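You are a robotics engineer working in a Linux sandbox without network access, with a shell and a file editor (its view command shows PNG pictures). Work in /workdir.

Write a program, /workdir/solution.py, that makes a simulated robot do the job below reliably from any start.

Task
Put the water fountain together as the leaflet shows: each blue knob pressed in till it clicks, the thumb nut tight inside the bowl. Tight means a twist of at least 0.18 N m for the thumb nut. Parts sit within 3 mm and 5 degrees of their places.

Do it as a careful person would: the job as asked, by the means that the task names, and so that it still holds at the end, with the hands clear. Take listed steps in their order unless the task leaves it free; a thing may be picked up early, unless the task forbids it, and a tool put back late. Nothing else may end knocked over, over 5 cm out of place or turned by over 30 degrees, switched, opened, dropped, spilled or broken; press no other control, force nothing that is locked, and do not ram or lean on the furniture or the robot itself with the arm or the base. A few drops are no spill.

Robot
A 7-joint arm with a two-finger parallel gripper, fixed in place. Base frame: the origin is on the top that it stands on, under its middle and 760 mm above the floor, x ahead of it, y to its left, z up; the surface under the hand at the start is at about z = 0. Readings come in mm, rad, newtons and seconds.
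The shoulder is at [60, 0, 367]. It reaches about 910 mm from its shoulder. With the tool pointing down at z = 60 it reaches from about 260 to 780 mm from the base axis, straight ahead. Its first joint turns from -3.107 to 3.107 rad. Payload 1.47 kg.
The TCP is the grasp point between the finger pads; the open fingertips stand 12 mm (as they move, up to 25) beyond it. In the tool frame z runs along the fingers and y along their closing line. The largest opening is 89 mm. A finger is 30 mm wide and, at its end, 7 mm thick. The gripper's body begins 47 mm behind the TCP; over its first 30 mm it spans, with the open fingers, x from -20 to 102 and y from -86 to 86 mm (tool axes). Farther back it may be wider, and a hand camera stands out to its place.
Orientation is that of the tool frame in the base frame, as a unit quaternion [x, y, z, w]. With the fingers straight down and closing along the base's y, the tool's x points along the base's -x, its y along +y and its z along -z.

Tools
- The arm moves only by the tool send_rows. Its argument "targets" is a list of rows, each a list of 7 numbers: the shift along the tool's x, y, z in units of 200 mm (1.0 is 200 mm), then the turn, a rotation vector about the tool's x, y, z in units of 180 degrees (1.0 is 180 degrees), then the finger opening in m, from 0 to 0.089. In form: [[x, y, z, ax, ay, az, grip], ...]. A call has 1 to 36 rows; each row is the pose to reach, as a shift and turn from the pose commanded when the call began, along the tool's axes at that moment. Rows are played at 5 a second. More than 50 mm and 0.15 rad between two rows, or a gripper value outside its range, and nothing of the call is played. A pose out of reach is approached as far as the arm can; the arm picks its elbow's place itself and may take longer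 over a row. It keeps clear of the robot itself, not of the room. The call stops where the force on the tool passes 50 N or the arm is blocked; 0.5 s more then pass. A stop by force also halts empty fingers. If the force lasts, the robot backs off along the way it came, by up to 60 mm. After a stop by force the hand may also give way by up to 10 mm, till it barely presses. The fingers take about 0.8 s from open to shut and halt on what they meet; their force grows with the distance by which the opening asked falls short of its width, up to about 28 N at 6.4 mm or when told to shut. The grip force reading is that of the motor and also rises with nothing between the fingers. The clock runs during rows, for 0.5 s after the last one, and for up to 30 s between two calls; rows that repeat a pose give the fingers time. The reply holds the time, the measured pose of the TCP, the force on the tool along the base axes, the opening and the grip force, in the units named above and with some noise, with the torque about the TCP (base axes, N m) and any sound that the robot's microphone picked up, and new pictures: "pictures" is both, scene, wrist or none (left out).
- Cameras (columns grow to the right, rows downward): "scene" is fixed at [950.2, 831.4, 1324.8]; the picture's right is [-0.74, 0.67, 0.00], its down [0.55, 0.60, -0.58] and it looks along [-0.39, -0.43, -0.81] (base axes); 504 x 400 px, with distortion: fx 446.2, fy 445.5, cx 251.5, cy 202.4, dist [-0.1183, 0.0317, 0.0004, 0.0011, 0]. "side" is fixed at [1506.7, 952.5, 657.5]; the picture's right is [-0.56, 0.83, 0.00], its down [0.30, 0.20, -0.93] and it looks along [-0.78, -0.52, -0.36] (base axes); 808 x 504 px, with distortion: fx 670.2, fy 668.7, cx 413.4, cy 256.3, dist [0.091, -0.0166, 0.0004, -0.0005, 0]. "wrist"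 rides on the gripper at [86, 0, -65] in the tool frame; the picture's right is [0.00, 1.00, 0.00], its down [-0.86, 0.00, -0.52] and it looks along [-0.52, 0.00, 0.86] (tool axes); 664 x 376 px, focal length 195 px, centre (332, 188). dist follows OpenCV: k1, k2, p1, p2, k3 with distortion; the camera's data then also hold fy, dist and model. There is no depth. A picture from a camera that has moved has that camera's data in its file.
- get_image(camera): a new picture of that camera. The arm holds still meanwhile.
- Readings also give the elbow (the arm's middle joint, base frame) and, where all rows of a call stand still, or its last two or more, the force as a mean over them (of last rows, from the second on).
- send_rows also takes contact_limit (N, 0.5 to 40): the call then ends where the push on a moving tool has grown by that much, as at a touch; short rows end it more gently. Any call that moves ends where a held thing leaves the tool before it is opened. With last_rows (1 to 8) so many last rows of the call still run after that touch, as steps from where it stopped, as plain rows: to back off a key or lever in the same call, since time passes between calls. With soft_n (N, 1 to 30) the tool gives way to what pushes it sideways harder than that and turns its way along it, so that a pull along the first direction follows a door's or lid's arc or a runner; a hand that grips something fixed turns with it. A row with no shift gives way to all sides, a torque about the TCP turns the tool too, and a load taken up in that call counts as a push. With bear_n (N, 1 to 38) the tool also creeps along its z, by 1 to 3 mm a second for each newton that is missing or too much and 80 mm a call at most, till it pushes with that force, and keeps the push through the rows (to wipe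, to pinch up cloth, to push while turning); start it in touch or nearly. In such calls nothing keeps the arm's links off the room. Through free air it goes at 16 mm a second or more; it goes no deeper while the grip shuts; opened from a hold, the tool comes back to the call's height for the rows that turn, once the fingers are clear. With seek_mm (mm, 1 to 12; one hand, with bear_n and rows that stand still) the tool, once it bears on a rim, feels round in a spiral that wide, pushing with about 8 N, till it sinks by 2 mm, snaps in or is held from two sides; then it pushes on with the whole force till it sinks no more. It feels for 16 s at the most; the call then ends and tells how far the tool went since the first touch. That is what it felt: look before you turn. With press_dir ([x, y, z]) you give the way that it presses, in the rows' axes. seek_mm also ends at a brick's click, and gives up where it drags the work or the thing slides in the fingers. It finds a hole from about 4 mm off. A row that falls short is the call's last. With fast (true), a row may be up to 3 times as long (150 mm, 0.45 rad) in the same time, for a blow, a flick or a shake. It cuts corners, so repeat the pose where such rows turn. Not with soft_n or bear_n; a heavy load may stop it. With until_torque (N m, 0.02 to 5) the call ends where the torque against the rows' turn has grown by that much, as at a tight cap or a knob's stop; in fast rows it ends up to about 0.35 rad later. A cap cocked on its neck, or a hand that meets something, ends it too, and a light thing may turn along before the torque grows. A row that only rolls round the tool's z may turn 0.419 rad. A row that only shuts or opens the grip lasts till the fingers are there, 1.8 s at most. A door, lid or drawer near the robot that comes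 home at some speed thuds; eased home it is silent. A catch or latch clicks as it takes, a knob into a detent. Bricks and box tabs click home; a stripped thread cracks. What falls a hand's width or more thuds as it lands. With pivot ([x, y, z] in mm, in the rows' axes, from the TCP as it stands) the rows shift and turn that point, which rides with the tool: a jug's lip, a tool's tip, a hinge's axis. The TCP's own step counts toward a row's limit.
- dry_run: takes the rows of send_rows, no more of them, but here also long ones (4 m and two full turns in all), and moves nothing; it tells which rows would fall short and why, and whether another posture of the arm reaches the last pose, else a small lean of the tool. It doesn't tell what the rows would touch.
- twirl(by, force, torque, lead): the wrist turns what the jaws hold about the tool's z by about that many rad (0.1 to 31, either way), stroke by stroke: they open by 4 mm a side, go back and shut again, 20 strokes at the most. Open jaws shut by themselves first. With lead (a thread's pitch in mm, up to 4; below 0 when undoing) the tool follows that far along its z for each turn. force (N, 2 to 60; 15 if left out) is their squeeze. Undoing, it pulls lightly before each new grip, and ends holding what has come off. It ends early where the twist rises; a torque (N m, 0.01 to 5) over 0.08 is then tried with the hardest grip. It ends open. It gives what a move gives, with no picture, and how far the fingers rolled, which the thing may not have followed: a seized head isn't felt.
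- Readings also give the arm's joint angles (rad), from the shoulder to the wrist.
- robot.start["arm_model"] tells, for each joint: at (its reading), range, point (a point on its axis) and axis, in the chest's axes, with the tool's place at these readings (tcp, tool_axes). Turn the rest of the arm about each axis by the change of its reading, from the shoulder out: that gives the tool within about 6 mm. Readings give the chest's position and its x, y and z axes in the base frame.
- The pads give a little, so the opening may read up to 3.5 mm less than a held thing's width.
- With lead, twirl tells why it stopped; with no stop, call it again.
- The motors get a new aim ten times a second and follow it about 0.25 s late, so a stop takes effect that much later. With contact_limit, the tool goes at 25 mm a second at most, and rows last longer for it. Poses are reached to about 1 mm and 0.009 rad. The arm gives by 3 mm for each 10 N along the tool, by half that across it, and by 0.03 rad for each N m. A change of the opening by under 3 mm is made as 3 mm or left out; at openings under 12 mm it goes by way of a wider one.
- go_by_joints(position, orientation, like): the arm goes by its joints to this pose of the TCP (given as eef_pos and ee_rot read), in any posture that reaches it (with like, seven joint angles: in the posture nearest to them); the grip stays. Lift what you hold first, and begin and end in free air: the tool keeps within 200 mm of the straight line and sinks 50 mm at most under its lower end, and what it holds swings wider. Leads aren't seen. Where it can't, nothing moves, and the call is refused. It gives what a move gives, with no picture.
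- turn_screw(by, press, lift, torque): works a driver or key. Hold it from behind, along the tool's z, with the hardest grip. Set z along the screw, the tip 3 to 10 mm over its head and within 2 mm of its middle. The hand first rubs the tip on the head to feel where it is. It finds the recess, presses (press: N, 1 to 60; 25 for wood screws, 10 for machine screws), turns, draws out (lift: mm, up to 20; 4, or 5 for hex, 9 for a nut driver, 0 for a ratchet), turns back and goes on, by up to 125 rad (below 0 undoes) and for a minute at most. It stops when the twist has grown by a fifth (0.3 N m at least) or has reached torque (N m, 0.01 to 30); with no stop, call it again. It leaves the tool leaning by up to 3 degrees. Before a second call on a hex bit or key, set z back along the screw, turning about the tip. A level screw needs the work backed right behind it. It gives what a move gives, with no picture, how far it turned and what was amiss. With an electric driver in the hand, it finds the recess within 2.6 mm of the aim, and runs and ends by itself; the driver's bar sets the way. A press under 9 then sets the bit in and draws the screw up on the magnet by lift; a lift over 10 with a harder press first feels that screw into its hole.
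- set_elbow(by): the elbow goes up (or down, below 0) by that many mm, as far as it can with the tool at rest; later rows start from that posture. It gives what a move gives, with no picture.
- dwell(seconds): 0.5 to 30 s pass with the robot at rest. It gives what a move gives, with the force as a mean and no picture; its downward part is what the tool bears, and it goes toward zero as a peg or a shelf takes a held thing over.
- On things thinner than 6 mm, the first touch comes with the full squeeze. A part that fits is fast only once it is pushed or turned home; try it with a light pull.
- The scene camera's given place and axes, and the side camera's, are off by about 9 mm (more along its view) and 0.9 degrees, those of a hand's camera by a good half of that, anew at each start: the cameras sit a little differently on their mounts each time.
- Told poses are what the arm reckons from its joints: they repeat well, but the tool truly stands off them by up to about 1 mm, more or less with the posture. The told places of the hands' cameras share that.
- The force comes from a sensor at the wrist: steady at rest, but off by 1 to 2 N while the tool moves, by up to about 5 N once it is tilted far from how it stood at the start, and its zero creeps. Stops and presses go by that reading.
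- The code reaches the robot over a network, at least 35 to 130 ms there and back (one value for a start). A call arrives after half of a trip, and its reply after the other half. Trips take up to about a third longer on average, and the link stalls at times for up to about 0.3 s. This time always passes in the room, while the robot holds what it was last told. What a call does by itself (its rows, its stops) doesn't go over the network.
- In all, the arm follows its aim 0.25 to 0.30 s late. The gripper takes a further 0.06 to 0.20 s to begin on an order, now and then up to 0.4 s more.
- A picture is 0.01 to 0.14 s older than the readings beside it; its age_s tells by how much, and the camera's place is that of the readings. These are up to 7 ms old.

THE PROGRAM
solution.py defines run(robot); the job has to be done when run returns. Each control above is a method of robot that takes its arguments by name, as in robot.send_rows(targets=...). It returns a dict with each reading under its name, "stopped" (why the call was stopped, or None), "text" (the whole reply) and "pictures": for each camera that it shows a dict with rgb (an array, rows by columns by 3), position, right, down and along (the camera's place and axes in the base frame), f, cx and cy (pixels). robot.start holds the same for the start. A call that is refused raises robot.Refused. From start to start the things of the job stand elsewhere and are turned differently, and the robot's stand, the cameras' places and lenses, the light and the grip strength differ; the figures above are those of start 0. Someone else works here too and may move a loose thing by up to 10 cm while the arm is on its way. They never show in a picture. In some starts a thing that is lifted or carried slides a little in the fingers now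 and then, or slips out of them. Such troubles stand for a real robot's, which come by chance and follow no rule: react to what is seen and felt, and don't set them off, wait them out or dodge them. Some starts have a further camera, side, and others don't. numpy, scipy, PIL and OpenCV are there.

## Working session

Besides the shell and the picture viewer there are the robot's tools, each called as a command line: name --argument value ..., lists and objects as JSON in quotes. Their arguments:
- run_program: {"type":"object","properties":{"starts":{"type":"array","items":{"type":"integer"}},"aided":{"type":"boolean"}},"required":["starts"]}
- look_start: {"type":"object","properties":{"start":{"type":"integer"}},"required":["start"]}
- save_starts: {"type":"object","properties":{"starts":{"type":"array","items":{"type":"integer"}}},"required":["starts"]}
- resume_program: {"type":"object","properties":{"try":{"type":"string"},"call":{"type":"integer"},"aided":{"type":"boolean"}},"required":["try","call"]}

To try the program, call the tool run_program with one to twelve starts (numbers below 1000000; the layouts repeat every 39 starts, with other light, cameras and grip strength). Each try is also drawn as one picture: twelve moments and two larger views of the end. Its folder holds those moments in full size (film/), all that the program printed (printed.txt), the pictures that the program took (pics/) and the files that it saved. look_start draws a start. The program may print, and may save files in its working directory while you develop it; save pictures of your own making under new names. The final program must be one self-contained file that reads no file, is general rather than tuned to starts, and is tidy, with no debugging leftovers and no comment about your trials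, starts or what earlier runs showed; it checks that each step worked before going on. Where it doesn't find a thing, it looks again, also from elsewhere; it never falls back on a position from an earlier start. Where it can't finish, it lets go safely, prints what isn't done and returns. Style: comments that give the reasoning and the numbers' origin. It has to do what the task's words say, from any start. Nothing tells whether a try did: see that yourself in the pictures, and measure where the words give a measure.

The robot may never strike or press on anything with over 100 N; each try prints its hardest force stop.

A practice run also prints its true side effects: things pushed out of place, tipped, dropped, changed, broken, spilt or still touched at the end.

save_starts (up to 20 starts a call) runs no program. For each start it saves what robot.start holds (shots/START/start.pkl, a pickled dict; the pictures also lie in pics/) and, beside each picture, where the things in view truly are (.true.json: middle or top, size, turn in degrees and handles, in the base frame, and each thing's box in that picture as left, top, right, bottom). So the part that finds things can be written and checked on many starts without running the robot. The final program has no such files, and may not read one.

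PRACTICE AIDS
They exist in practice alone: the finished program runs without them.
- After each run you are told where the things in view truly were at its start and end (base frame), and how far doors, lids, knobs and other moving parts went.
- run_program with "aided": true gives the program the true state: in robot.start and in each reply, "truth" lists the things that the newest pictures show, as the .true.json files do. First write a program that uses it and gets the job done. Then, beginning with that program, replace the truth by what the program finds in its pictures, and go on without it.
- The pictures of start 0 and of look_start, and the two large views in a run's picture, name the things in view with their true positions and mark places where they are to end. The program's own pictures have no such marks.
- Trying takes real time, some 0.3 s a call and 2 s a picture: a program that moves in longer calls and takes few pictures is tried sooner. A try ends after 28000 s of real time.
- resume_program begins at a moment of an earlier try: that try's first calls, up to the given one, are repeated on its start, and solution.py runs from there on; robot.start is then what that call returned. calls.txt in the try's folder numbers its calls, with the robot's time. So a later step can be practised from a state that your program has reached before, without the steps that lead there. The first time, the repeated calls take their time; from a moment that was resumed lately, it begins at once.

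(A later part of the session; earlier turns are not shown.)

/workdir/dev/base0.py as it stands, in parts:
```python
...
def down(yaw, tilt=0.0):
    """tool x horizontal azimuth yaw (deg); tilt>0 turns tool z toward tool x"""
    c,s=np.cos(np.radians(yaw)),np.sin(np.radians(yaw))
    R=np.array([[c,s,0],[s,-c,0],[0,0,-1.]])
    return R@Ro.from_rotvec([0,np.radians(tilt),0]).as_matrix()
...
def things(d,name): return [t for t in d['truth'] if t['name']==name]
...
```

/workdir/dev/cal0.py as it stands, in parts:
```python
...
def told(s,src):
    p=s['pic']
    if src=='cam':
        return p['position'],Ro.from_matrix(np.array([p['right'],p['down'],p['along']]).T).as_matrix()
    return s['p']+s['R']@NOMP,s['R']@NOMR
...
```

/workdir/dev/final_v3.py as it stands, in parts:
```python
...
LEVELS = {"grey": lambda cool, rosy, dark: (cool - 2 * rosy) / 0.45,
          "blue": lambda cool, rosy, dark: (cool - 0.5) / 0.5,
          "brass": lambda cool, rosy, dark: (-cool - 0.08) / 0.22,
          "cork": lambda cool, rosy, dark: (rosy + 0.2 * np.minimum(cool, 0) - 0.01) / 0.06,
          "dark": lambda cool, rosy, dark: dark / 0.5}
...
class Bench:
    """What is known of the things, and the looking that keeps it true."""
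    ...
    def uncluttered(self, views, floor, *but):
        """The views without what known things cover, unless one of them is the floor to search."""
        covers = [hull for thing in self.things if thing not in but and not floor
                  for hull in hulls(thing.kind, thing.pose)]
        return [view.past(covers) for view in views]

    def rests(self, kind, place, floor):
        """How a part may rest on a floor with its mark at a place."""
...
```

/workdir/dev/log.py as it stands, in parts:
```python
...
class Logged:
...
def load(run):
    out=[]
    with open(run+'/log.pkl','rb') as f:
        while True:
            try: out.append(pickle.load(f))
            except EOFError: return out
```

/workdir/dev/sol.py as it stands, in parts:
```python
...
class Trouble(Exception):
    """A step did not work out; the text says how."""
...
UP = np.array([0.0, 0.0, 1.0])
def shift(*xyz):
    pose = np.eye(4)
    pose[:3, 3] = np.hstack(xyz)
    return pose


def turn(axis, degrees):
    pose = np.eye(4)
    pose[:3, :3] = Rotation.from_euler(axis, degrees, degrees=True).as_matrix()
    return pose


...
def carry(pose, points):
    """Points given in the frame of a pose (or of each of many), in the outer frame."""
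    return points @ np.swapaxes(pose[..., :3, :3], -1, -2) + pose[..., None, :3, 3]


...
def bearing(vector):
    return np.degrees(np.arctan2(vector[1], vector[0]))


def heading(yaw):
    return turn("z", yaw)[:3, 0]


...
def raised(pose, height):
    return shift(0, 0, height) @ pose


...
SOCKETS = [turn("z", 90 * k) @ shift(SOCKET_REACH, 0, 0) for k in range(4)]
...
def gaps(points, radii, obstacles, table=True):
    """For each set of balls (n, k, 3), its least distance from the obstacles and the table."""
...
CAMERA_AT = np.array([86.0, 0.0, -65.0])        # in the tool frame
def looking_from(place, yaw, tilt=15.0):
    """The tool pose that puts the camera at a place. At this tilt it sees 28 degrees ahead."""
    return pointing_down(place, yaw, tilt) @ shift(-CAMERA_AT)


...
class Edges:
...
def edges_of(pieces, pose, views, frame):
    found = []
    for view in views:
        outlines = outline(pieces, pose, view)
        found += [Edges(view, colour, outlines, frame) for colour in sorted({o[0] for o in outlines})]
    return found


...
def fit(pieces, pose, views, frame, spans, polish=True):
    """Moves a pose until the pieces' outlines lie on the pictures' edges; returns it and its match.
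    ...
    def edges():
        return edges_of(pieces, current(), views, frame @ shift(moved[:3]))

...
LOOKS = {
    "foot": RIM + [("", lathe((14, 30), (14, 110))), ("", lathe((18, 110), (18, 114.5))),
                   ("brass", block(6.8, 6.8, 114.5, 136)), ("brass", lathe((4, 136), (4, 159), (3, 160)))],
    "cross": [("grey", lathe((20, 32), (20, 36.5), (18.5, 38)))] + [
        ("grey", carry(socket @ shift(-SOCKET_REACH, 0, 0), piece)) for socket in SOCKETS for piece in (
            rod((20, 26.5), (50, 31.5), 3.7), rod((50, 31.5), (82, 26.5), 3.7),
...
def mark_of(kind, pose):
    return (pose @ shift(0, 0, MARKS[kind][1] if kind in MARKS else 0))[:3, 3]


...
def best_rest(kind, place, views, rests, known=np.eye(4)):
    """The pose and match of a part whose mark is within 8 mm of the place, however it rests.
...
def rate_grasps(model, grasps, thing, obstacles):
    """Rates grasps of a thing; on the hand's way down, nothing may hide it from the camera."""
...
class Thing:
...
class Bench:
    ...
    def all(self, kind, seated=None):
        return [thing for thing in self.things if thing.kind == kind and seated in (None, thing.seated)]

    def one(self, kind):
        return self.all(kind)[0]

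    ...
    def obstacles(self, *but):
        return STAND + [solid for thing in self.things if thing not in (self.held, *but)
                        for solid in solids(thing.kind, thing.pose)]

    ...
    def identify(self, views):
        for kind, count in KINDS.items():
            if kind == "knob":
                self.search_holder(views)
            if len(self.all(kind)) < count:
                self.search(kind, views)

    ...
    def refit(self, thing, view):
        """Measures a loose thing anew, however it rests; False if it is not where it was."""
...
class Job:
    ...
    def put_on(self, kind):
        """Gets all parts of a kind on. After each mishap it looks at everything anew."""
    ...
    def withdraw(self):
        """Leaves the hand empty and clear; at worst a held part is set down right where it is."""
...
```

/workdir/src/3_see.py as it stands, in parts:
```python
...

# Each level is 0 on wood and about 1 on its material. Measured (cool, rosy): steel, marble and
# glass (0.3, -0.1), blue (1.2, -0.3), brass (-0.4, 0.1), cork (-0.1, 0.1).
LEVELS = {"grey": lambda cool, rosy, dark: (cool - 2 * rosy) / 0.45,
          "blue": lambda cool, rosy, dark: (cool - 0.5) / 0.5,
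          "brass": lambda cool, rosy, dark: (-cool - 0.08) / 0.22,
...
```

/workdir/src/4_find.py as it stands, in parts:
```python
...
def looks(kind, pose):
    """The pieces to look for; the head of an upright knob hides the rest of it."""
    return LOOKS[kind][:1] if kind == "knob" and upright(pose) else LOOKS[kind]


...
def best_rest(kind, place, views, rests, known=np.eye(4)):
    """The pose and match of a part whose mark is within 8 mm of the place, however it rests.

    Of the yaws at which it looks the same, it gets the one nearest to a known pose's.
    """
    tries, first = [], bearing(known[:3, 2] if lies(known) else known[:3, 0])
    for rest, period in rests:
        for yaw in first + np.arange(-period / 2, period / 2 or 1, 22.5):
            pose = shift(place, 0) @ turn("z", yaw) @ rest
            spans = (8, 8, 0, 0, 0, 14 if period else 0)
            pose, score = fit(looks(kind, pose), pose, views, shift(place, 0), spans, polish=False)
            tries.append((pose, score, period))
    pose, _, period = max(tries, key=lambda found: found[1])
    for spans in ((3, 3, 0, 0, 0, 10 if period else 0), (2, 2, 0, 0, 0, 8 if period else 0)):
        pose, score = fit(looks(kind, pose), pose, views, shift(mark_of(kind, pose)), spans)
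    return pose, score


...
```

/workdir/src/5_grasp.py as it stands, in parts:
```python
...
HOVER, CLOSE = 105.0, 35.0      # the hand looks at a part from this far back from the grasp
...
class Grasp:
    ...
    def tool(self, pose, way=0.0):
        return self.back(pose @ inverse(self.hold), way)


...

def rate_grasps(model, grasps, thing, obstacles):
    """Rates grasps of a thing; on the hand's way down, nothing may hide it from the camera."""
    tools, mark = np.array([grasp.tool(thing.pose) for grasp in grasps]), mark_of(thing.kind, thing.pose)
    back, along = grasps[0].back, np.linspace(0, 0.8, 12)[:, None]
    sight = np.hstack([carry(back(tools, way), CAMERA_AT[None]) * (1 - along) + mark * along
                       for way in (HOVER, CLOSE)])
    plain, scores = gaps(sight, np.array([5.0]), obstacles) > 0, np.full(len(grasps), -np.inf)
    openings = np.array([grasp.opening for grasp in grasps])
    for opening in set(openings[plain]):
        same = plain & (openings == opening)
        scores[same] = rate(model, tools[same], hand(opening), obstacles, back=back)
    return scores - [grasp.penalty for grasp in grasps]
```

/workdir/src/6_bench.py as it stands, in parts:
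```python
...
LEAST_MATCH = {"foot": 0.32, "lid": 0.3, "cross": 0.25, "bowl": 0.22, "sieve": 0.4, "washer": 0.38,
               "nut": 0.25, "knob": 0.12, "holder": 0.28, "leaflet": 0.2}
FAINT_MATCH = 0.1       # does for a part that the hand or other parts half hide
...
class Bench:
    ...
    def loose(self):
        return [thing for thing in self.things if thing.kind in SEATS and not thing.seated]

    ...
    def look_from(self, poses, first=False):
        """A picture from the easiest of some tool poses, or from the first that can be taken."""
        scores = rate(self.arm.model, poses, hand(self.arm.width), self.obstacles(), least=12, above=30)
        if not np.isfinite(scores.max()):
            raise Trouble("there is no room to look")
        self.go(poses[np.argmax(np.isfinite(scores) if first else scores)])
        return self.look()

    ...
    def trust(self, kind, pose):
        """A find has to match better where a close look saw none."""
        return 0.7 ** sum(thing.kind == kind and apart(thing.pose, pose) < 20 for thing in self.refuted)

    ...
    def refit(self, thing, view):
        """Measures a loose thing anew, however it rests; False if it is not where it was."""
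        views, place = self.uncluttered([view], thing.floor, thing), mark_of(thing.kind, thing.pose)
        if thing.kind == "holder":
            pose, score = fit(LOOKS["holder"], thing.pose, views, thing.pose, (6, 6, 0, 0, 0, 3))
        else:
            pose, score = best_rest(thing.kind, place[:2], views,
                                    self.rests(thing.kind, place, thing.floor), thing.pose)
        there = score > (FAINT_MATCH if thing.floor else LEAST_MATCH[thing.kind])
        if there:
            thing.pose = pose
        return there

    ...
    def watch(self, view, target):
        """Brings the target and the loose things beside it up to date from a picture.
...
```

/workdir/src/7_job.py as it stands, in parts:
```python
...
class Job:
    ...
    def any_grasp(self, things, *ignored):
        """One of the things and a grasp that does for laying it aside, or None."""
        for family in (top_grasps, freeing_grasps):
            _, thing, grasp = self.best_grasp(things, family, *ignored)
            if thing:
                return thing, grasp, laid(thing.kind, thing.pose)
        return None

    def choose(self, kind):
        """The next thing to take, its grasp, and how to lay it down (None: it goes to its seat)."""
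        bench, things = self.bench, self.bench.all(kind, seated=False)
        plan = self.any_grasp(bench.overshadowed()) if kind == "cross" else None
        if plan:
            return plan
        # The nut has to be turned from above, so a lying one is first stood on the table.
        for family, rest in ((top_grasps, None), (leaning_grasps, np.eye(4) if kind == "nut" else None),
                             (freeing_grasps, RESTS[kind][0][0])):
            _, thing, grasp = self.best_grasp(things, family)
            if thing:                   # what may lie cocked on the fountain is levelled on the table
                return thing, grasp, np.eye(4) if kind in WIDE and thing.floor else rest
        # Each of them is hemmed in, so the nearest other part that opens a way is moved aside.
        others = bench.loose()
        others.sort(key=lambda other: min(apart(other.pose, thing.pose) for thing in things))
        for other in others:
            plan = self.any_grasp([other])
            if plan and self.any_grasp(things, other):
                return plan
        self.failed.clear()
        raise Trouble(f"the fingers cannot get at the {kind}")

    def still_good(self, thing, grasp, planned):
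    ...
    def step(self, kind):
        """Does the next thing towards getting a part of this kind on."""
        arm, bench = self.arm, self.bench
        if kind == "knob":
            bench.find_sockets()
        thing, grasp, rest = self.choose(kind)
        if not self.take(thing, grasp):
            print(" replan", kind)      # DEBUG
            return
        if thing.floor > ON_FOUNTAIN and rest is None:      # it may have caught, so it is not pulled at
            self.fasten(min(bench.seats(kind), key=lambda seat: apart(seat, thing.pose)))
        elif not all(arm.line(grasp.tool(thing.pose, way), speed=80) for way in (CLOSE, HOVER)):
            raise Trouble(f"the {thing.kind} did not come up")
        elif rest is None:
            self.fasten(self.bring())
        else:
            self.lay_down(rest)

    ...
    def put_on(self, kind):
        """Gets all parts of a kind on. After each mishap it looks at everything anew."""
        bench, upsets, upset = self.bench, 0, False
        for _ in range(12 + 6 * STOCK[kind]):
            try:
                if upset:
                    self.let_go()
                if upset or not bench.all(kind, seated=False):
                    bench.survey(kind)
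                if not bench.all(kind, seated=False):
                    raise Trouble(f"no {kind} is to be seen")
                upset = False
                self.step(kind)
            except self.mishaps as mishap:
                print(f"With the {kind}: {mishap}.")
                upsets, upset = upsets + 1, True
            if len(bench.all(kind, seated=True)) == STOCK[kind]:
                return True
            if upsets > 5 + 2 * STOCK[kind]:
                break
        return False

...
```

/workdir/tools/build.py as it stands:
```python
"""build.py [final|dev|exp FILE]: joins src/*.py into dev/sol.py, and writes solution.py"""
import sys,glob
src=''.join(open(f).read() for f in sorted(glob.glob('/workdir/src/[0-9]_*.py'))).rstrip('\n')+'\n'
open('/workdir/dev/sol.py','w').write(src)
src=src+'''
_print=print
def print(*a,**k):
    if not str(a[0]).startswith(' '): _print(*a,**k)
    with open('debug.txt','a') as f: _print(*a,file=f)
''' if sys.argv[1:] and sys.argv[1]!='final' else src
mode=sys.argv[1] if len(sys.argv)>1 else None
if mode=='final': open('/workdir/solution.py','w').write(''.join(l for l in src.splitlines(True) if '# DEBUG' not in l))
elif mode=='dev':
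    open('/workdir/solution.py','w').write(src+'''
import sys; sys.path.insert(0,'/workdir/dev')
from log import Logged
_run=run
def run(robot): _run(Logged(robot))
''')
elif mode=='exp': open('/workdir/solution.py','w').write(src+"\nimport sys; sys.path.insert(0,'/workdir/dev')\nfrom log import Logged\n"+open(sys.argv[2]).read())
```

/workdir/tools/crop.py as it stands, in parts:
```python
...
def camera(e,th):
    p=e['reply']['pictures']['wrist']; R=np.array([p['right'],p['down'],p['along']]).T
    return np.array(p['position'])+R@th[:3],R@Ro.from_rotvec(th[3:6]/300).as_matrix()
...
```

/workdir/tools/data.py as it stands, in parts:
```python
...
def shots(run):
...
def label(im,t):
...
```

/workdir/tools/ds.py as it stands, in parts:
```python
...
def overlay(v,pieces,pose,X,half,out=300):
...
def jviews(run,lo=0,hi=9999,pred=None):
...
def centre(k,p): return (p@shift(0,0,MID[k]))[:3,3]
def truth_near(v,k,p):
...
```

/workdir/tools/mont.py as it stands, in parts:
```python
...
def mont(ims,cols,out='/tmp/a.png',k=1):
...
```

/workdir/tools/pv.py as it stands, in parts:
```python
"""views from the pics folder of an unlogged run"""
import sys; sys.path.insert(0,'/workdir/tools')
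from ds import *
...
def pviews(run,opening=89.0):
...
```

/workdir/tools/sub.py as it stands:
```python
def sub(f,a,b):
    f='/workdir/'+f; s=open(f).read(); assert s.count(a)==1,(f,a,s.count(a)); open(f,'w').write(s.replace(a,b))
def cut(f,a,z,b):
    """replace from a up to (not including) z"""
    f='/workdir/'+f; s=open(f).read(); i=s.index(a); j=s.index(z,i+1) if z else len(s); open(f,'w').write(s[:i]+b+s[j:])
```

View /tmp/a.png

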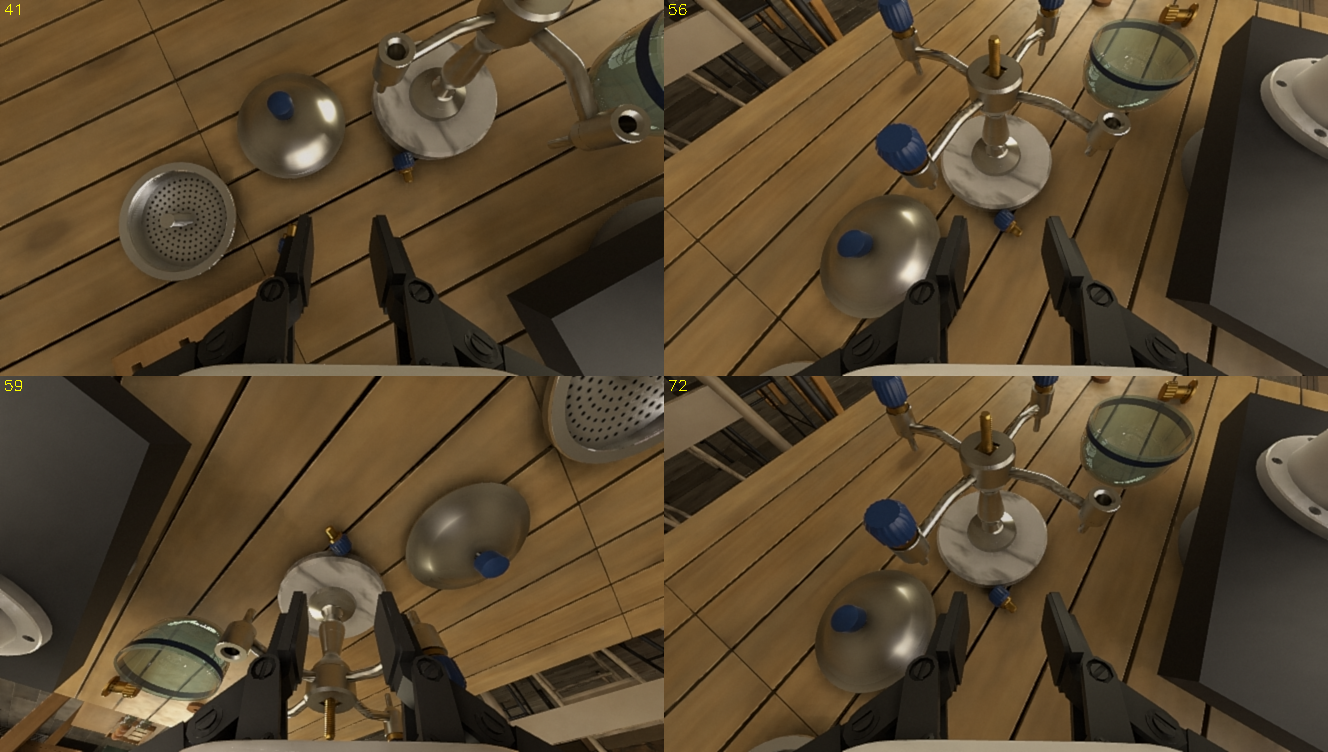

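```bash
cd /workdir && python - <<'E'
import sys; sys.path.insert(0,'tools')
from sub import *
sub('src/3_see.py','''# Each level is 0 on wood and about 1 on its material. Measured (cool, rosy): steel, marble and
# glass (0.3, -0.1), blue (1.2, -0.3), brass (-0.4, 0.1), cork (-0.1, 0.1).''','''# Each level is 0 on wood and 1 or more on its material. Measured (cool, rosy): steel, marble and
# glass (0.35, -0.1), blue (1.1, -0.3) or in the shade (0.7, -0.2), brass (-0.4, 0.1), cork (-0.1, 0.1).''')
sub('src/3_see.py','(cool - 0.5) / 0.5','(cool - 0.4) / 0.3')
E
cat > /tmp/a2.py <<'E'
import sys; sys.path.insert(0,'/workdir/tools')
from pv import *
V,J=pviews('/workdir/runs/050_start1017'); B=J.bench
B.mount=pickle.load(open('/tmp/m1017.pkl','rb'))
for v in V: v.camera=v.told@B.mount
B.identify(V[:10])
foot=B.one('foot'); foot.pose=shift(329,147,0)@turn('z',-2)
base=[t for t in B.things if t.kind in('foot','leaflet')]
cross=Thing('cross',raised(foot.pose,99)); cross.seated=True; base.append(cross)
for s in (0,1,3):
    t=Thing('knob',raised(cross.pose@SOCKETS[s],26)); t.seated=True; base.append(t)
def rep(tag,k):
    m=mark_of('knob',k.pose); o=[]
    for fam in (leaning_grasps,freeing_grasps):
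        G=fam('knob',k.pose); sc=rate_grasps(J.arm.model,G,k,B.obstacles(k)); o.append((int(np.isfinite(sc).sum()),round(sc.max(),1)))
    print(tag,m.round(1),round(bearing(k.pose[:3,2])),'r',np.linalg.norm(m[:2]-[329,147]).round(1),o)
for lo in (43,61):
    B.things=list(base); B.identify(V[lo:lo+6]); k=min(B.all('knob',False),key=lambda t:np.linalg.norm(t.pose[:2,3]-[286,205])); rep(lo,k)
ims=[]
for i in (41,56,59,69,72,73):
    V[i].opening=35; t=Thing('knob',k.pose); B.things=[x for x in B.things if x.kind!='knob' or x.seated]+[t]
    print(B.refit(t,V[i]),end=' '); rep(i,t); ims.append(overlay(V[i],LOOKS['knob'],t.pose,mark_of('knob',t.pose),35,300))
mont(ims,3)
E
python /tmp/a2.py
```

```text
43 [278.9 210.3  11.3] 119 r 80.7 [(0, np.float64(-inf)), (0, np.float64(-inf))]
61 [279.3 209.5  11.3] 121 r 79.9 [(0, np.float64(-inf)), (0, np.float64(-inf))]
True 41 [279.5 210.8  11.3] 141 r 80.7 [(0, np.float64(-inf)), (1, np.float64(-6.9))]
True 56 [278.2 212.4  11.3] -15 r 82.8 [(0, np.float64(-inf)), (4, np.float64(-5.2))]
True 59 [282.8 209.6  11.3] 156 r 77.8 [(0, np.float64(-inf)), (0, np.float64(-inf))]
True 69 [278.3 212.3  11.3] -14 r 82.7 [(0, np.float64(-inf)), (2, np.float64(-8.3))]
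True 72 [279.1 210.8  11.3] 141 r 81.0 [(0, np.float64(-inf)), (1, np.float64(-6.9))]
True 73 [279.9 211.6  11.3] 162 r 81.2 [(0, np.float64(-inf)), (1, np.float64(-8.0))]
```

View /tmp/a.png

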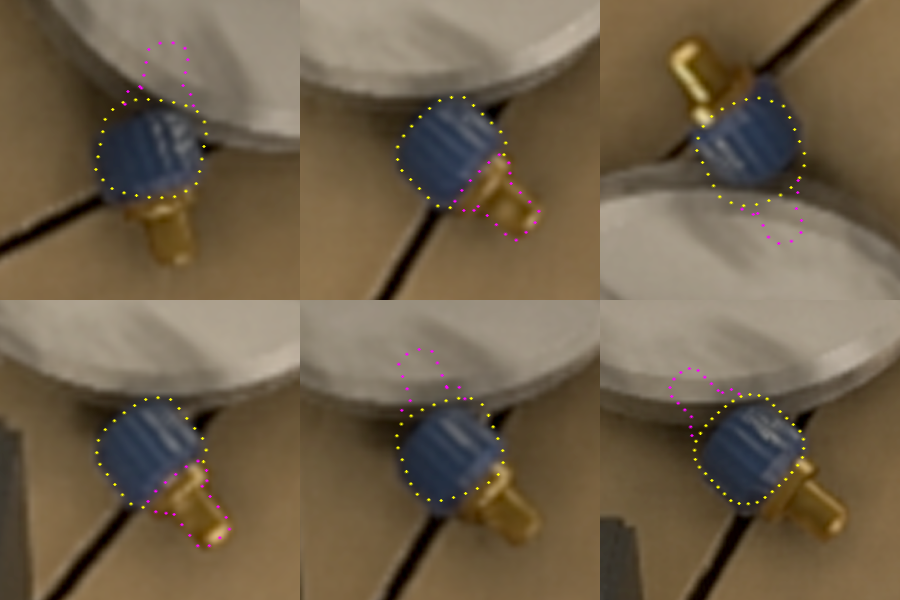

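```bash
cd /workdir && python - <<'E'
import sys; sys.path.insert(0,'tools')
from sub import *
sub('src/4_find.py','''            spans = (8, 8, 0, 0, 0, 14 if period else 0)
            pose, score = fit(looks(kind, pose), pose, views, shift(place, 0), spans, polish=False)
            tries.append((pose, score, period))
''','''            pieces, spans = looks(kind, pose), (8, 8, 0, 0, 0, 14 if period else 0)
            pose, score = fit(pieces, pose, views, shift(place, 0), spans, polish=False)
            # A guess must not gain by hiding a colour, as with a knob's stem inside the foot.
            shown = {edges.colour for edges in edges_of(pieces, pose, views, pose)}
            tries.append((pose, score * len(shown) / len({colour for colour, _ in pieces} - {""}), period))
''')
sub('src/6_bench.py','"knob": 0.12,','"knob": 0.15,')
sub('src/6_bench.py','''        """A find has to match better where a close look saw none."""''',
'''        """Where a find came to nothing, the next one there has to match better.

        If it does, a close look asks that much less of it: the hand's shade may be all that is wrong.
        """''')
sub('src/6_bench.py','''        there = score > (FAINT_MATCH if thing.floor else LEAST_MATCH[thing.kind])
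''','''        least = FAINT_MATCH if thing.floor else LEAST_MATCH[thing.kind]
        there = score > least * self.trust(thing.kind, pose)
''')
sub('src/7_job.py','''        self.failed.clear()
        raise Trouble(f"the fingers cannot get at the {kind}")''','''        self.failed.clear()
        bench.refuted += things         # no close look can tell whether they are there at all
        raise Trouble(f"the fingers cannot get at the {kind}")''')
sub('src/7_job.py','''                if not bench.all(kind, seated=False):
                    raise Trouble(f"no {kind} is to be seen")''','''                if not bench.all(kind, seated=False):
                    bench.refuted.clear()
                    raise Trouble(f"no {kind} is to be seen")''')
E
python /tmp/a2.py
```

```text
43 [250.9 376.   11.3] 149 r 241.9 [(10, np.float64(-1.2)), (252, np.float64(-0.8))]
61 [278.7 210.1  11.3] -20 r 80.7 [(0, np.float64(-inf)), (0, np.float64(-inf))]
True 41 [278.  212.2  11.3] -13 r 82.8 [(0, np.float64(-inf)), (2, np.float64(-8.3))]
True 56 [278.2 212.3  11.3] -16 r 82.8 [(0, np.float64(-inf)), (4, np.float64(-5.1))]
True 59 [277.9 211.7  11.3] -16 r 82.5 [(0, np.float64(-inf)), (3, np.float64(-5.0))]
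True 69 [278.2 212.3  11.3] -14 r 82.7 [(0, np.float64(-inf)), (2, np.float64(-8.3))]
True 72 [277.8 212.   11.3] -16 r 82.8 [(0, np.float64(-inf)), (3, np.float64(-4.9))]
True 73 [278.3 212.6  11.3] -14 r 82.9 [(0, np.float64(-inf)), (2, np.float64(-8.2))]
```

```bash
cd /workdir && python - <<'E'
import sys; sys.path.insert(0,'tools')
from sub import *
sub('src/5_grasp.py','''def rate_grasps(model, grasps, thing, obstacles):
    """Rates grasps of a thing; on the hand's way down, nothing may hide it from the camera."""
    tools, mark = np.array([grasp.tool(thing.pose) for grasp in grasps]), mark_of(thing.kind, thing.pose)
    back, along = grasps[0].back, np.linspace(0, 0.8, 12)[:, None]
    sight = np.hstack([carry(back(tools, way), CAMERA_AT[None]) * (1 - along) + mark * along
                       for way in (HOVER, CLOSE)])
    plain, scores = gaps(sight, np.array([5.0]), obstacles) > 0, np.full(len(grasps), -np.inf)
    openings = np.array([grasp.opening for grasp in grasps])
''','''def in_sight(tools, thing, obstacles):
    """From which tool poses nothing hides a thing from the camera."""
    along = np.linspace(0, 0.8, 12)[:, None]
    rays = carry(tools, CAMERA_AT[None]) * (1 - along) + mark_of(thing.kind, thing.pose) * along
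    return gaps(rays, np.array([5.0]), obstacles) > 0


def rate_grasps(model, grasps, thing, obstacles):
    """Rates grasps of a thing, which has to stay in sight on the hand's way down."""
    tools, back = np.array([grasp.tool(thing.pose) for grasp in grasps]), grasps[0].back
    plain = in_sight(back(tools, HOVER), thing, obstacles) & in_sight(back(tools, CLOSE), thing, obstacles)
    openings, scores = np.array([grasp.opening for grasp in grasps]), np.full(len(grasps), -np.inf)
''')
open('src/6_bench.py','a').write('''
    def look_closer(self, thing):
        """Checks on a part from near by, and from high enough to have the fingers over the cross."""
        over = mark_of(thing.kind, thing.pose) + 250 * UP
        poses = np.array([looking_from(over + 80 * heading(yaw), yaw) for yaw in range(0, 360, 15)])
        plain = in_sight(poses, thing, self.obstacles(thing))
        if plain.any():
            self.watch(self.look_from(poses[plain]), thing)
''')
sub('src/7_job.py','''        self.failed.clear()
        bench.refuted += things         # no close look can tell whether they are there at all
        raise Trouble(f"the fingers cannot get at the {kind}")
''','''        return None

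    def plan(self, kind):
        """Chooses, if need be after a closer look: in a tight place the survey's 2 mm can decide."""
        plan = self.choose(kind)
        if not plan:
            for thing in self.bench.all(kind, seated=False):
                self.bench.look_closer(thing)
            plan = self.choose(kind)
        if not plan:
            self.failed.clear()
            raise Trouble(f"the fingers cannot get at the {kind}")
        return plan
''')
sub('src/7_job.py','''        others = bench.loose()
''','''        others = bench.loose() if things else []
''')
sub('src/7_job.py','thing, grasp, rest = self.choose(kind)','thing, grasp, rest = self.plan(kind)')
E
tail -30 src/6_bench.py; grep -n "def choose" -A38 src/7_job.py; cat dev/resume.py dev/exp_res.py; ls dev
```

```text
    def watch(self, view, target):
        """Brings the target and the loose things beside it up to date from a picture.

        What is not where it was is searched for in the picture. A neighbour that is not found
        there is left in its old place, to be on the safe side.
        """
        gone = []
        for thing in self.things:
            if thing.seated or thing.kind == "leaflet":
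                continue
            mark = mark_of(thing.kind, thing.pose)[None]
            plain = (view.steepness(mark)[0] > 0.7
                     and self.uncluttered([view], thing.floor, thing)[0].shows(mark)[0])
            if (thing is target or plain) and not self.refit(thing, view):
                gone.append(thing)
        if target in gone:
            self.refuted.append(target)
        if gone:
            self.things = [thing for thing in self.things if thing not in gone]
            self.identify([view])
            self.things += [thing for thing in gone if thing is not target
                            and len(self.all(thing.kind)) < KINDS[thing.kind]]

    def look_closer(self, thing):
        """Checks on a part from near by, and from high enough to have the fingers over the cross."""
        over = mark_of(thing.kind, thing.pose) + 250 * UP
        poses = np.array([looking_from(over + 80 * heading(yaw), yaw) for yaw in range(0, 360, 15)])
        plain = in_sight(poses, thing, self.obstacles(thing))
        if plain.any():
            self.watch(self.look_from(poses[plain]), thing)
50:    def choose(self, kind):
51-        """The next thing to take, its grasp, and how to lay it down (None: it goes to its seat)."""
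52-        bench, things = self.bench, self.bench.all(kind, seated=False)
53-        plan = self.any_grasp(bench.overshadowed()) if kind == "cross" else None
54-        if plan:
55-            return plan
56-        # The nut has to be turned from above, so a lying one is first stood on the table.
57-        for family, rest in ((top_grasps, None), (leaning_grasps, np.eye(4) if kind == "nut" else None),
58-                             (freeing_grasps, RESTS[kind][0][0])):
59-            _, thing, grasp = self.best_grasp(things, family)
60-            if thing:                   # what may lie cocked on the fountain is levelled on the table
61-                return thing, grasp, np.eye(4) if kind in WIDE and thing.floor else rest
62-        # Each of them is hemmed in, so the nearest other part that opens a way is moved aside.
63-        others = bench.loose() if things else []
64-        others.sort(key=lambda other: min(apart(other.pose, thing.pose) for thing in things))
65-        for other in others:
66-            plan = self.any_grasp([other])
67-            if plan and self.any_grasp(things, other):
68-                return plan
69-        return None
70-
71-    def plan(self, kind):
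72-        """Chooses, if need be after a closer look: in a tight place the survey's 2 mm can decide."""
73-        plan = self.choose(kind)
74-        if not plan:
75-            for thing in self.bench.all(kind, seated=False):
76-                self.bench.look_closer(thing)
77-            plan = self.choose(kind)
78-        if not plan:
79-            self.failed.clear()
80-            raise Trouble(f"the fingers cannot get at the {kind}")
81-        return plan
82-
83-    def still_good(self, thing, grasp, planned):
84-        tool = grasp.tool(thing.pose)
85-        return thing in self.bench.things and alike(tool, planned, 15, 18) and np.isfinite(
86-            rate(self.arm.model, [tool], hand(grasp.opening), self.bench.obstacles(thing),
87-                 least=-0.3, back=grasp.back)[0])
88-
"""a Job at call n of a logged run, on a live (resumed) robot"""
import log as _log
def resumed(robot,run,n,G):
    L=[e for e in _log.load('/workdir/runs/'+run) if isinstance(e['reply'],dict)]
    e=[e for e in L if e['n']==n][0]
    now=robot.start
    robot.start={**L[0]['reply'],**{k:v for k,v in now.items() if k not in('chest position',)}}
    robot.start['arm_model']=L[0]['reply']['arm_model']
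    J=G['Job'](robot); B=J.bench; st=e['state']; B.mount,B.wood,B.hold=st['mount'],st['wood'],st['hold']
    for k,p,s,h in st['things']:
        t=G['Thing'](k,p); t.seated=s; B.things.append(t)
        if h: B.held=t
    if B.held:
        J.arm.grip=0.0; J.arm.holding=J.arm.width
        J.grasp=G['top_grasps'](B.held.kind,G['np'].eye(4))[0]
    return J

from resume import resumed
def run(robot):
    job=resumed(Logged(robot),'042_start444',328,globals())
    print(job.put_on('knob'))
    job.withdraw()
__pycache__
base0.py
cal0.py
exp_cock.py
exp_head.py
exp_nut.py
exp_res.py
exp_survey.py
final_v1.py
final_v2.py
final_v3.py
inject.py
kin0.py
log.py
ref_mount.pkl
resume.py
sol.py
worlds.pkl
```

```bash
cd /workdir && ls runs/050_start1017/pics | grep png | sed 's/_wrist.png//' | sed -n '55,80p' | tr '\n' ' '; echo; sed -n 215,330p runs/050_start1017/calls.txt | awk '{printf "%s:%s%s ",$1,$2,substr($4,1,1)}'; cat > /tmp/g.py <<'E'
"""best_rest on survey and hover views against the truth: old (final_v3) and new"""
import sys; sys.path.insert(0,'/workdir/tools')
from ds import *
import final_v3 as old
part=int(sys.argv[1]); seen=set(); R=[]; files=[]; t0=time.time()
NEW=sol.LEVELS['blue']
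for f in sorted(glob.glob('/workdir/runs/0[2-5]*/log.pkl'))[::-1]:
    s=int(os.path.dirname(f).split('start')[1])
    if s not in seen: seen.add(s); files.append(f)
for f in files[part::2]:
    run=os.path.dirname(f)
    if time.time()-t0>480: break
    try: V=jviews(run,pred=lambda e:e['stack'] and e['state'] and 'take' in e['stack'] and 'glance' not in e['stack'])
    except Exception as x: continue
    for v in V:
        if not v.truth or v.tool[2,3]<100: continue
        B=Bench(None); B.things=[Thing(k,p) for k,p,s,h in v.state['things']]
        for th in B.things:
            if th.kind not in('knob','nut','washer') or th.pose[2,3]>40: continue
            m=mark_of(th.kind,th.pose)
            if np.linalg.norm(m[:2]-v.tool[:2,3])>70: continue
            t=truth_near(v,th.kind,th.pose)
            if t is None or np.linalg.norm(t['centre']-centre(th.kind,th.pose))>20: continue
            row=[]
            for fn,lv in ((old.best_rest,old.LEVELS['blue']),(best_rest,NEW)):
                sol.LEVELS['blue']=lv; v.shares={}
                q,s=fn(th.kind,m[:2],B.uncluttered([v],0,th),B.rests(th.kind,m,0),th.pose)
                row+=[s,np.linalg.norm(centre(th.kind,q)-t['centre'])]
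            R.append((run[-13:],v.n,th.kind,row))
pickle.dump(R,open(f'/tmp/g{part}.pkl','wb'))
E
(timeout 570 python /tmp/g.py 0 & sleep 2; timeout 570 python /tmp/g.py 1; wait); python - <<'E'
import pickle,numpy as np
np.set_printoptions(precision=2,suppress=True,linewidth=200)
R=pickle.load(open('/tmp/g0.pkl','rb'))+pickle.load(open('/tmp/g1.pkl','rb'))
for k in ('knob','nut','washer'):
    S=np.array([r[3] for r in R if r[2]==k]); print(k,len(S)); print(np.percentile(S,[0,2,50,95,100],axis=0)); print((S[:,[1,3]]>4).sum(0))
for r in R:
    if max(r[3][1],r[3][3])>4: print(r[:3],np.round(r[3],2))
E
```

```text
299 302 317 331 341 346 355 358 362 366 374 376 379 382 387 391 394 403 406 416 425 430 434 452 459 462 
215:379.7s 216:381.4g 217:383.1g 218:384.8g 219:386.5g 220:388.1g 221:389.8g 222:390.7s 223:406.0s 224:408.4s 225:410.2g 226:411.9g 227:413.8g 228:415.6g 229:416.5s 230:418.3g 231:419.1s 232:420.6g 233:422.1g 234:423.0s 235:425.6g 236:427.8g 237:429.4s 238:430.9g 239:432.4g 240:434.8g 241:436.3g 242:437.9s 243:439.9g 244:441.6g 245:442.5s 246:447.4g 247:449.1g 248:449.9s 249:451.9g 250:453.6g 251:455.2g 252:456.8g 253:458.5g 254:460.1g 255:460.9s 256:462.4g 257:463.6s 258:464.4s 259:465.6s 260:471.1s 261:471.9s 262:472.9s 263:475.9s 264:477.4s 265:478.6s 266:480.3s 267:482.1s 268:483.5g 269:484.9g 270:486.4g 271:487.8g 272:488.7s 273:492.4s 274:495.1s 275:496.0s 276:498.7s 277:501.3s 278:503.9s 279:506.6s 280:509.3s 281:511.5s 282:512.5s 283:513.4s 284:514.9g 285:516.4g 286:518.0g 287:519.5g 288:520.4s 289:523.6s 290:525.3g 291:527.0g 292:528.8g 293:530.5g 294:532.2g 295:533.9g 296:535.5s 297:536.4s 298:537.8s 299:538.9g 300:540.1s 301:541.6s 302:542.4s 303:544.4s 304:546.1g 305:547.8g 306:549.8g 307:551.5g 308:553.2g 309:554.9g 310:556.0s 311:556.8s 312:560.8g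 313:561.6s 314:563.1g 315:564.3s 316:565.5s 317:566.4s 318:568.0s 319:569.3g 320:570.5g 321:571.4s 322:587.6s 323:590.1s 324:592.0g 325:593.7g 326:595.5g 327:597.2g 328:598.1s 329:600.5g 330:602.2s knob 560
[[ 0.08  0.2   0.1   0.23]
 [ 0.17  0.71  0.27  0.71]
 [ 0.38  1.19  0.49  1.18]
 [ 0.5   2.94  0.59  2.73]
 [ 0.56 24.18  0.66 24.18]]
[16 11]
nut 166
[[0.37 0.48 0.37 0.48]
 [0.41 0.5  0.41 0.5 ]
 [0.66 1.09 0.66 1.09]
 [0.75 1.98 0.75 1.98]
 [0.79 3.4  0.79 3.4 ]]
[0 0]
washer 70
[[0.5  0.02 0.5  0.02]
 [0.56 0.11 0.56 0.11]
 [0.67 0.96 0.67 0.96]
 [0.71 1.82 0.71 1.82]
 [0.71 2.35 0.71 2.35]]
[0 0]
('/043_start444', 47, 'knob') [0.17 6.05 0.23 4.5 ]
('/039_start399', 223, 'knob') [0.25 9.13 0.4  1.44]
('/030_start304', 79, 'knob') [0.46 9.86 0.61 3.74]
('/024_start215', 74, 'knob') [0.15 5.33 0.15 5.33]
('/046_start460', 74, 'knob') [ 0.09 20.72  0.1  20.72]
('/044_start451', 190, 'knob') [0.17 2.2  0.27 7.53]
('/042_start450', 75, 'knob') [0.52 1.69 0.31 5.24]
('/042_start445', 169, 'knob') [0.37 7.15 0.39 1.56]
('/041_start414', 168, 'knob') [0.19 4.83 0.27 4.55]
('/041_start410', 78, 'knob') [ 0.11 12.67  0.23  4.64]
('/030_start302', 78, 'knob') [ 0.48 13.39  0.47  2.1 ]
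('/030_start300', 117, 'knob') [ 0.17 24.18  0.17 24.18]
('/029_start295', 145, 'knob') [0.3  8.64 0.38 1.5 ]
('/028_start272', 107, 'knob') [0.39 5.31 0.41 2.45]
('/025_start249', 131, 'knob') [0.18 6.78 0.3  3.34]
('/025_start249', 280, 'knob') [0.23 7.71 0.27 7.36]
('/025_start249', 293, 'knob') [ 0.24 10.66  0.28  7.28]
('/024_start214', 143, 'knob') [ 0.16  5.63  0.13 18.91]
```

```bash
cd /workdir && cat > /tmp/h.py <<'E'
import sys; sys.path.insert(0,'/workdir/tools')
from ds import *
R=pickle.load(open('/tmp/g0.pkl','rb'))+pickle.load(open('/tmp/g1.pkl','rb')); ims=[]
for r in R:
    if r[3][3]>4:
        run='/workdir/runs/'+r[0].strip('/'); v=jviews(run,r[1],r[1])[0]
        B=Bench(None); B.things=[Thing(k,p) for k,p,s,h in v.state['things']]
        th=min(B.all('knob'),key=lambda t:np.linalg.norm(mark_of('knob',t.pose)[:2]-v.tool[:2,3])); m=mark_of('knob',th.pose)
        q,s=best_rest('knob',m[:2],B.uncluttered([v],0,th),B.rests('knob',m,0),th.pose); t=truth_near(v,'knob',th.pose)
        print(r[:2],m.round(),t['centre'],t['tilt'],centre('knob',q).round(),round(s,2))
        ims.append(label(overlay(v,looks('knob',q),q,m,45,280),r[0][-3:]))
mont(ims,4)
E
python /tmp/h.py
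```

```text
('/043_start444', 47) [ 545. -125.   11.] [539.0, -147.0, 10.0] 70 [ 537. -143.   11.] 0.23
('/024_start215', 74) [264. 563.  11.] [259.0, 570.0, 12.0] 90 [260. 570.  11.] 0.5
('/046_start460', 74) [343. 455.  11.] [347.0, 449.0, 12.0] 90 [347. 450.  11.] 0.46
('/044_start451', 190) [332. 329.  11.] [340.0, 328.0, 12.0] 90 [340. 330.  11.] 0.59
('/042_start450', 75) [301. 172.  11.] [309.0, 173.0, 12.0] 90 [309. 173.  11.] 0.52
('/041_start414', 168) [257. 491.  11.] [253.0, 485.0, 11.0] 90 [249. 482.  11.] 0.27
('/041_start410', 78) [330. 531.  11.] [332.0, 524.0, 12.0] 90 [333. 524.  11.] 0.48
('/030_start300', 117) [348. 654.  11.] [355.0, 657.0, 12.0] 90 [354. 657.  11.] 0.5
('/025_start249', 280) [291. 476.  11.] [286.0, 471.0, 12.0] 90 [293. 468.  11.] 0.27
('/025_start249', 293) [286. 471.  11.] [286.0, 471.0, 12.0] 90 [292. 468.  11.] 0.28
('/024_start214', 143) [315. 540.  11.] [312.0, 532.0, 12.0] 90 [318. 550.  11.] 0.13
```

View /tmp/a.png

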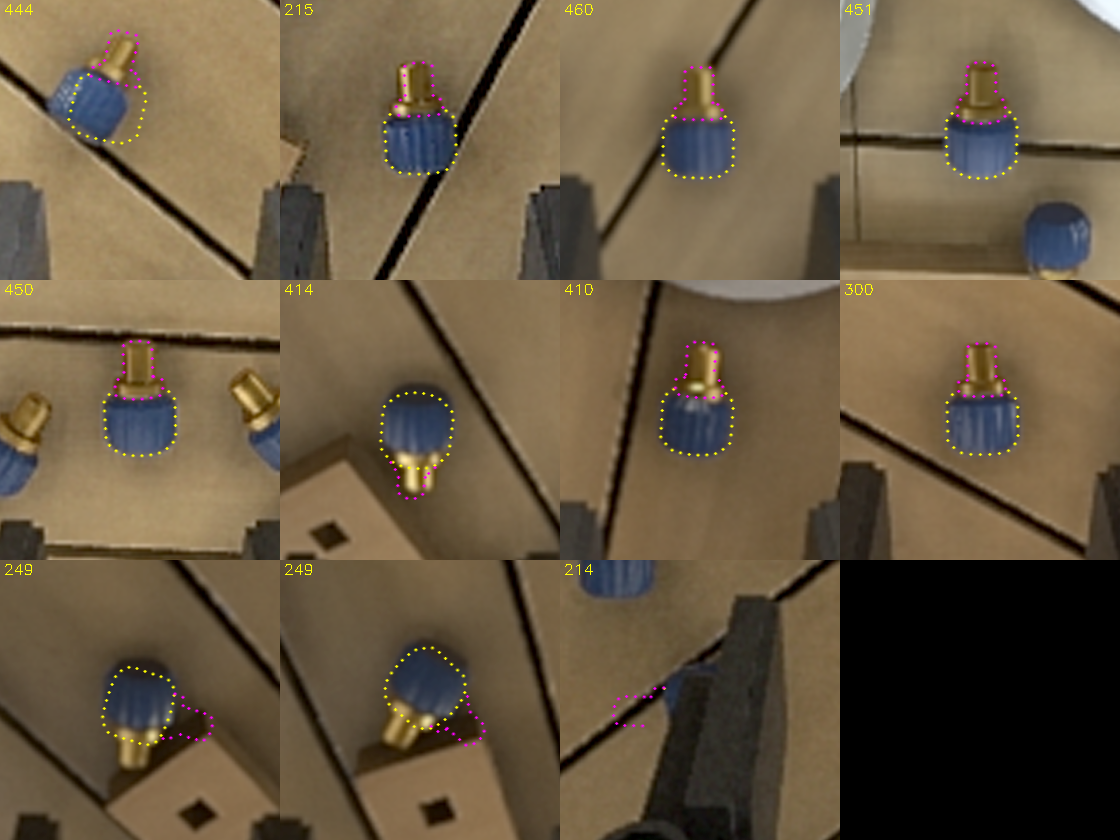

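```bash
cd /workdir && cp /tmp/m1017.pkl dev/m1017.pkl && python - <<'E'
import sys; sys.path.insert(0,'/workdir/tools')
from pv import *
V,J=pviews('/workdir/runs/050_start1017'); print(J.bench.wood.tolist())
open('/workdir/dev/exp_closer.py','w').write(f'''
import pickle, log as _log
def run(robot):
    robot=Logged(robot)
    ref=[e for e in _log.load('/workdir/runs/051_start1017') if isinstance(e['reply'],dict)][0]['reply']
    robot.start={{**ref,**{{k:v for k,v in robot.start.items() if k!='chest position'}},'arm_model':ref['arm_model']}}
    J=Job(robot); B=J.bench; B.mount=pickle.load(open('/workdir/dev/m1017.pkl','rb')); B.wood=np.array({J.bench.wood.tolist()})
    foot=Thing('foot',shift(329,147,0)@turn('z',-2)); cross=Thing('cross',raised(foot.pose,99)); cross.seated=True
    B.things=[foot,cross,Thing('leaflet',shift(91.3,458.3,0)@turn('z',70))]
    for s in (0,1,3):
        t=Thing('knob',raised(cross.pose@SOCKETS[s],26)); t.seated=True; B.things.append(t)
    choose=J.choose; n=[0]
    def first_none(kind):
        n[0]+=1
        r=choose(kind) if n[0]>1 else None
        print('choose',n[0],bool(r),[mark_of('knob',t.pose).round(1) for t in B.all('knob',False)])
        return r
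    J.choose=first_none
    print(J.put_on('knob')); J.withdraw()
''')
E
python tools/build.py exp dev/exp_closer.py
```

```text
[0.4568888785505178, 0.3446460958928008, 0.19846502555668138]
```

resume_program --try "050_start1017" --call 283 --aided true

```text
start 1017: the program ran to its end; ended at 713 s after 112 calls; force stops 0; side effects: none; picture: runs/052_start1017/film.png
truly, at the start (base frame, mm): fountain foot middle [329.0, 147.0, 80.0], turned 88.0 degrees; tap cross middle [349.0, -55.0, 19.0], turned 139.0 degrees; cork washer middle [337.0, -320.0, 4.0], turned -113.0 degrees; glass bowl middle [229.0, -61.0, 38.0], turned 105.0 degrees; ice sieve middle [335.0, 475.0, 16.0], turned 90.0 degrees; domed lid middle [380.0, 312.0, 33.0], turned 90.0 degrees; tap knob middle [268.0, 374.0, 12.0], turned 130.0 degrees; tap knob middle [263.0, 306.0, 12.0], turned -40.0 degrees; tap knob middle [277.0, 625.0, 12.0], turned 138.0 degrees; tap knob middle [212.0, 625.0, 12.0], turned -45.0 degrees; thumb nut middle [189.0, -307.0, 16.0], turned 110.0 degrees
truly, at the end (base frame, mm): fountain foot middle [329.0, 147.0, 80.0], turned 89.0 degrees; tap cross middle [329.0, 146.0, 118.0], turned 179.0 degrees; cork washer middle [337.0, -320.0, 4.0], turned -113.0 degrees; glass bowl middle [229.0, -61.0, 38.0], turned 105.0 degrees; ice sieve middle [335.0, 475.0, 16.0], turned 90.0 degrees; domed lid middle [380.0, 312.0, 33.0], turned 90.0 degrees; tap knob middle [237.0, 149.0, 142.0], turned -138.0 degrees; tap knob middle [331.0, 238.0, 142.0], turned -46.0 degrees; tap knob middle [421.0, 144.0, 142.0], turned 16.0 degrees; tap knob middle [327.0, 54.0, 142.0], turned -72.0 degrees; thumb nut middle [189.0, -307.0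, 16.0], turned 110.0 degrees; knob holder middle [210.0, 490.0, 10.0], turned 180.0 degrees
choose 1 False [array([278.5, 209.6,  11.3])]
choose 2 True [array([278.1, 211.9,  11.3])]
choose 3 True [array([ 545. , -125. ,   11.3])]
choose 4 True [array([490.4, -52.1,  11.3])]
True
```

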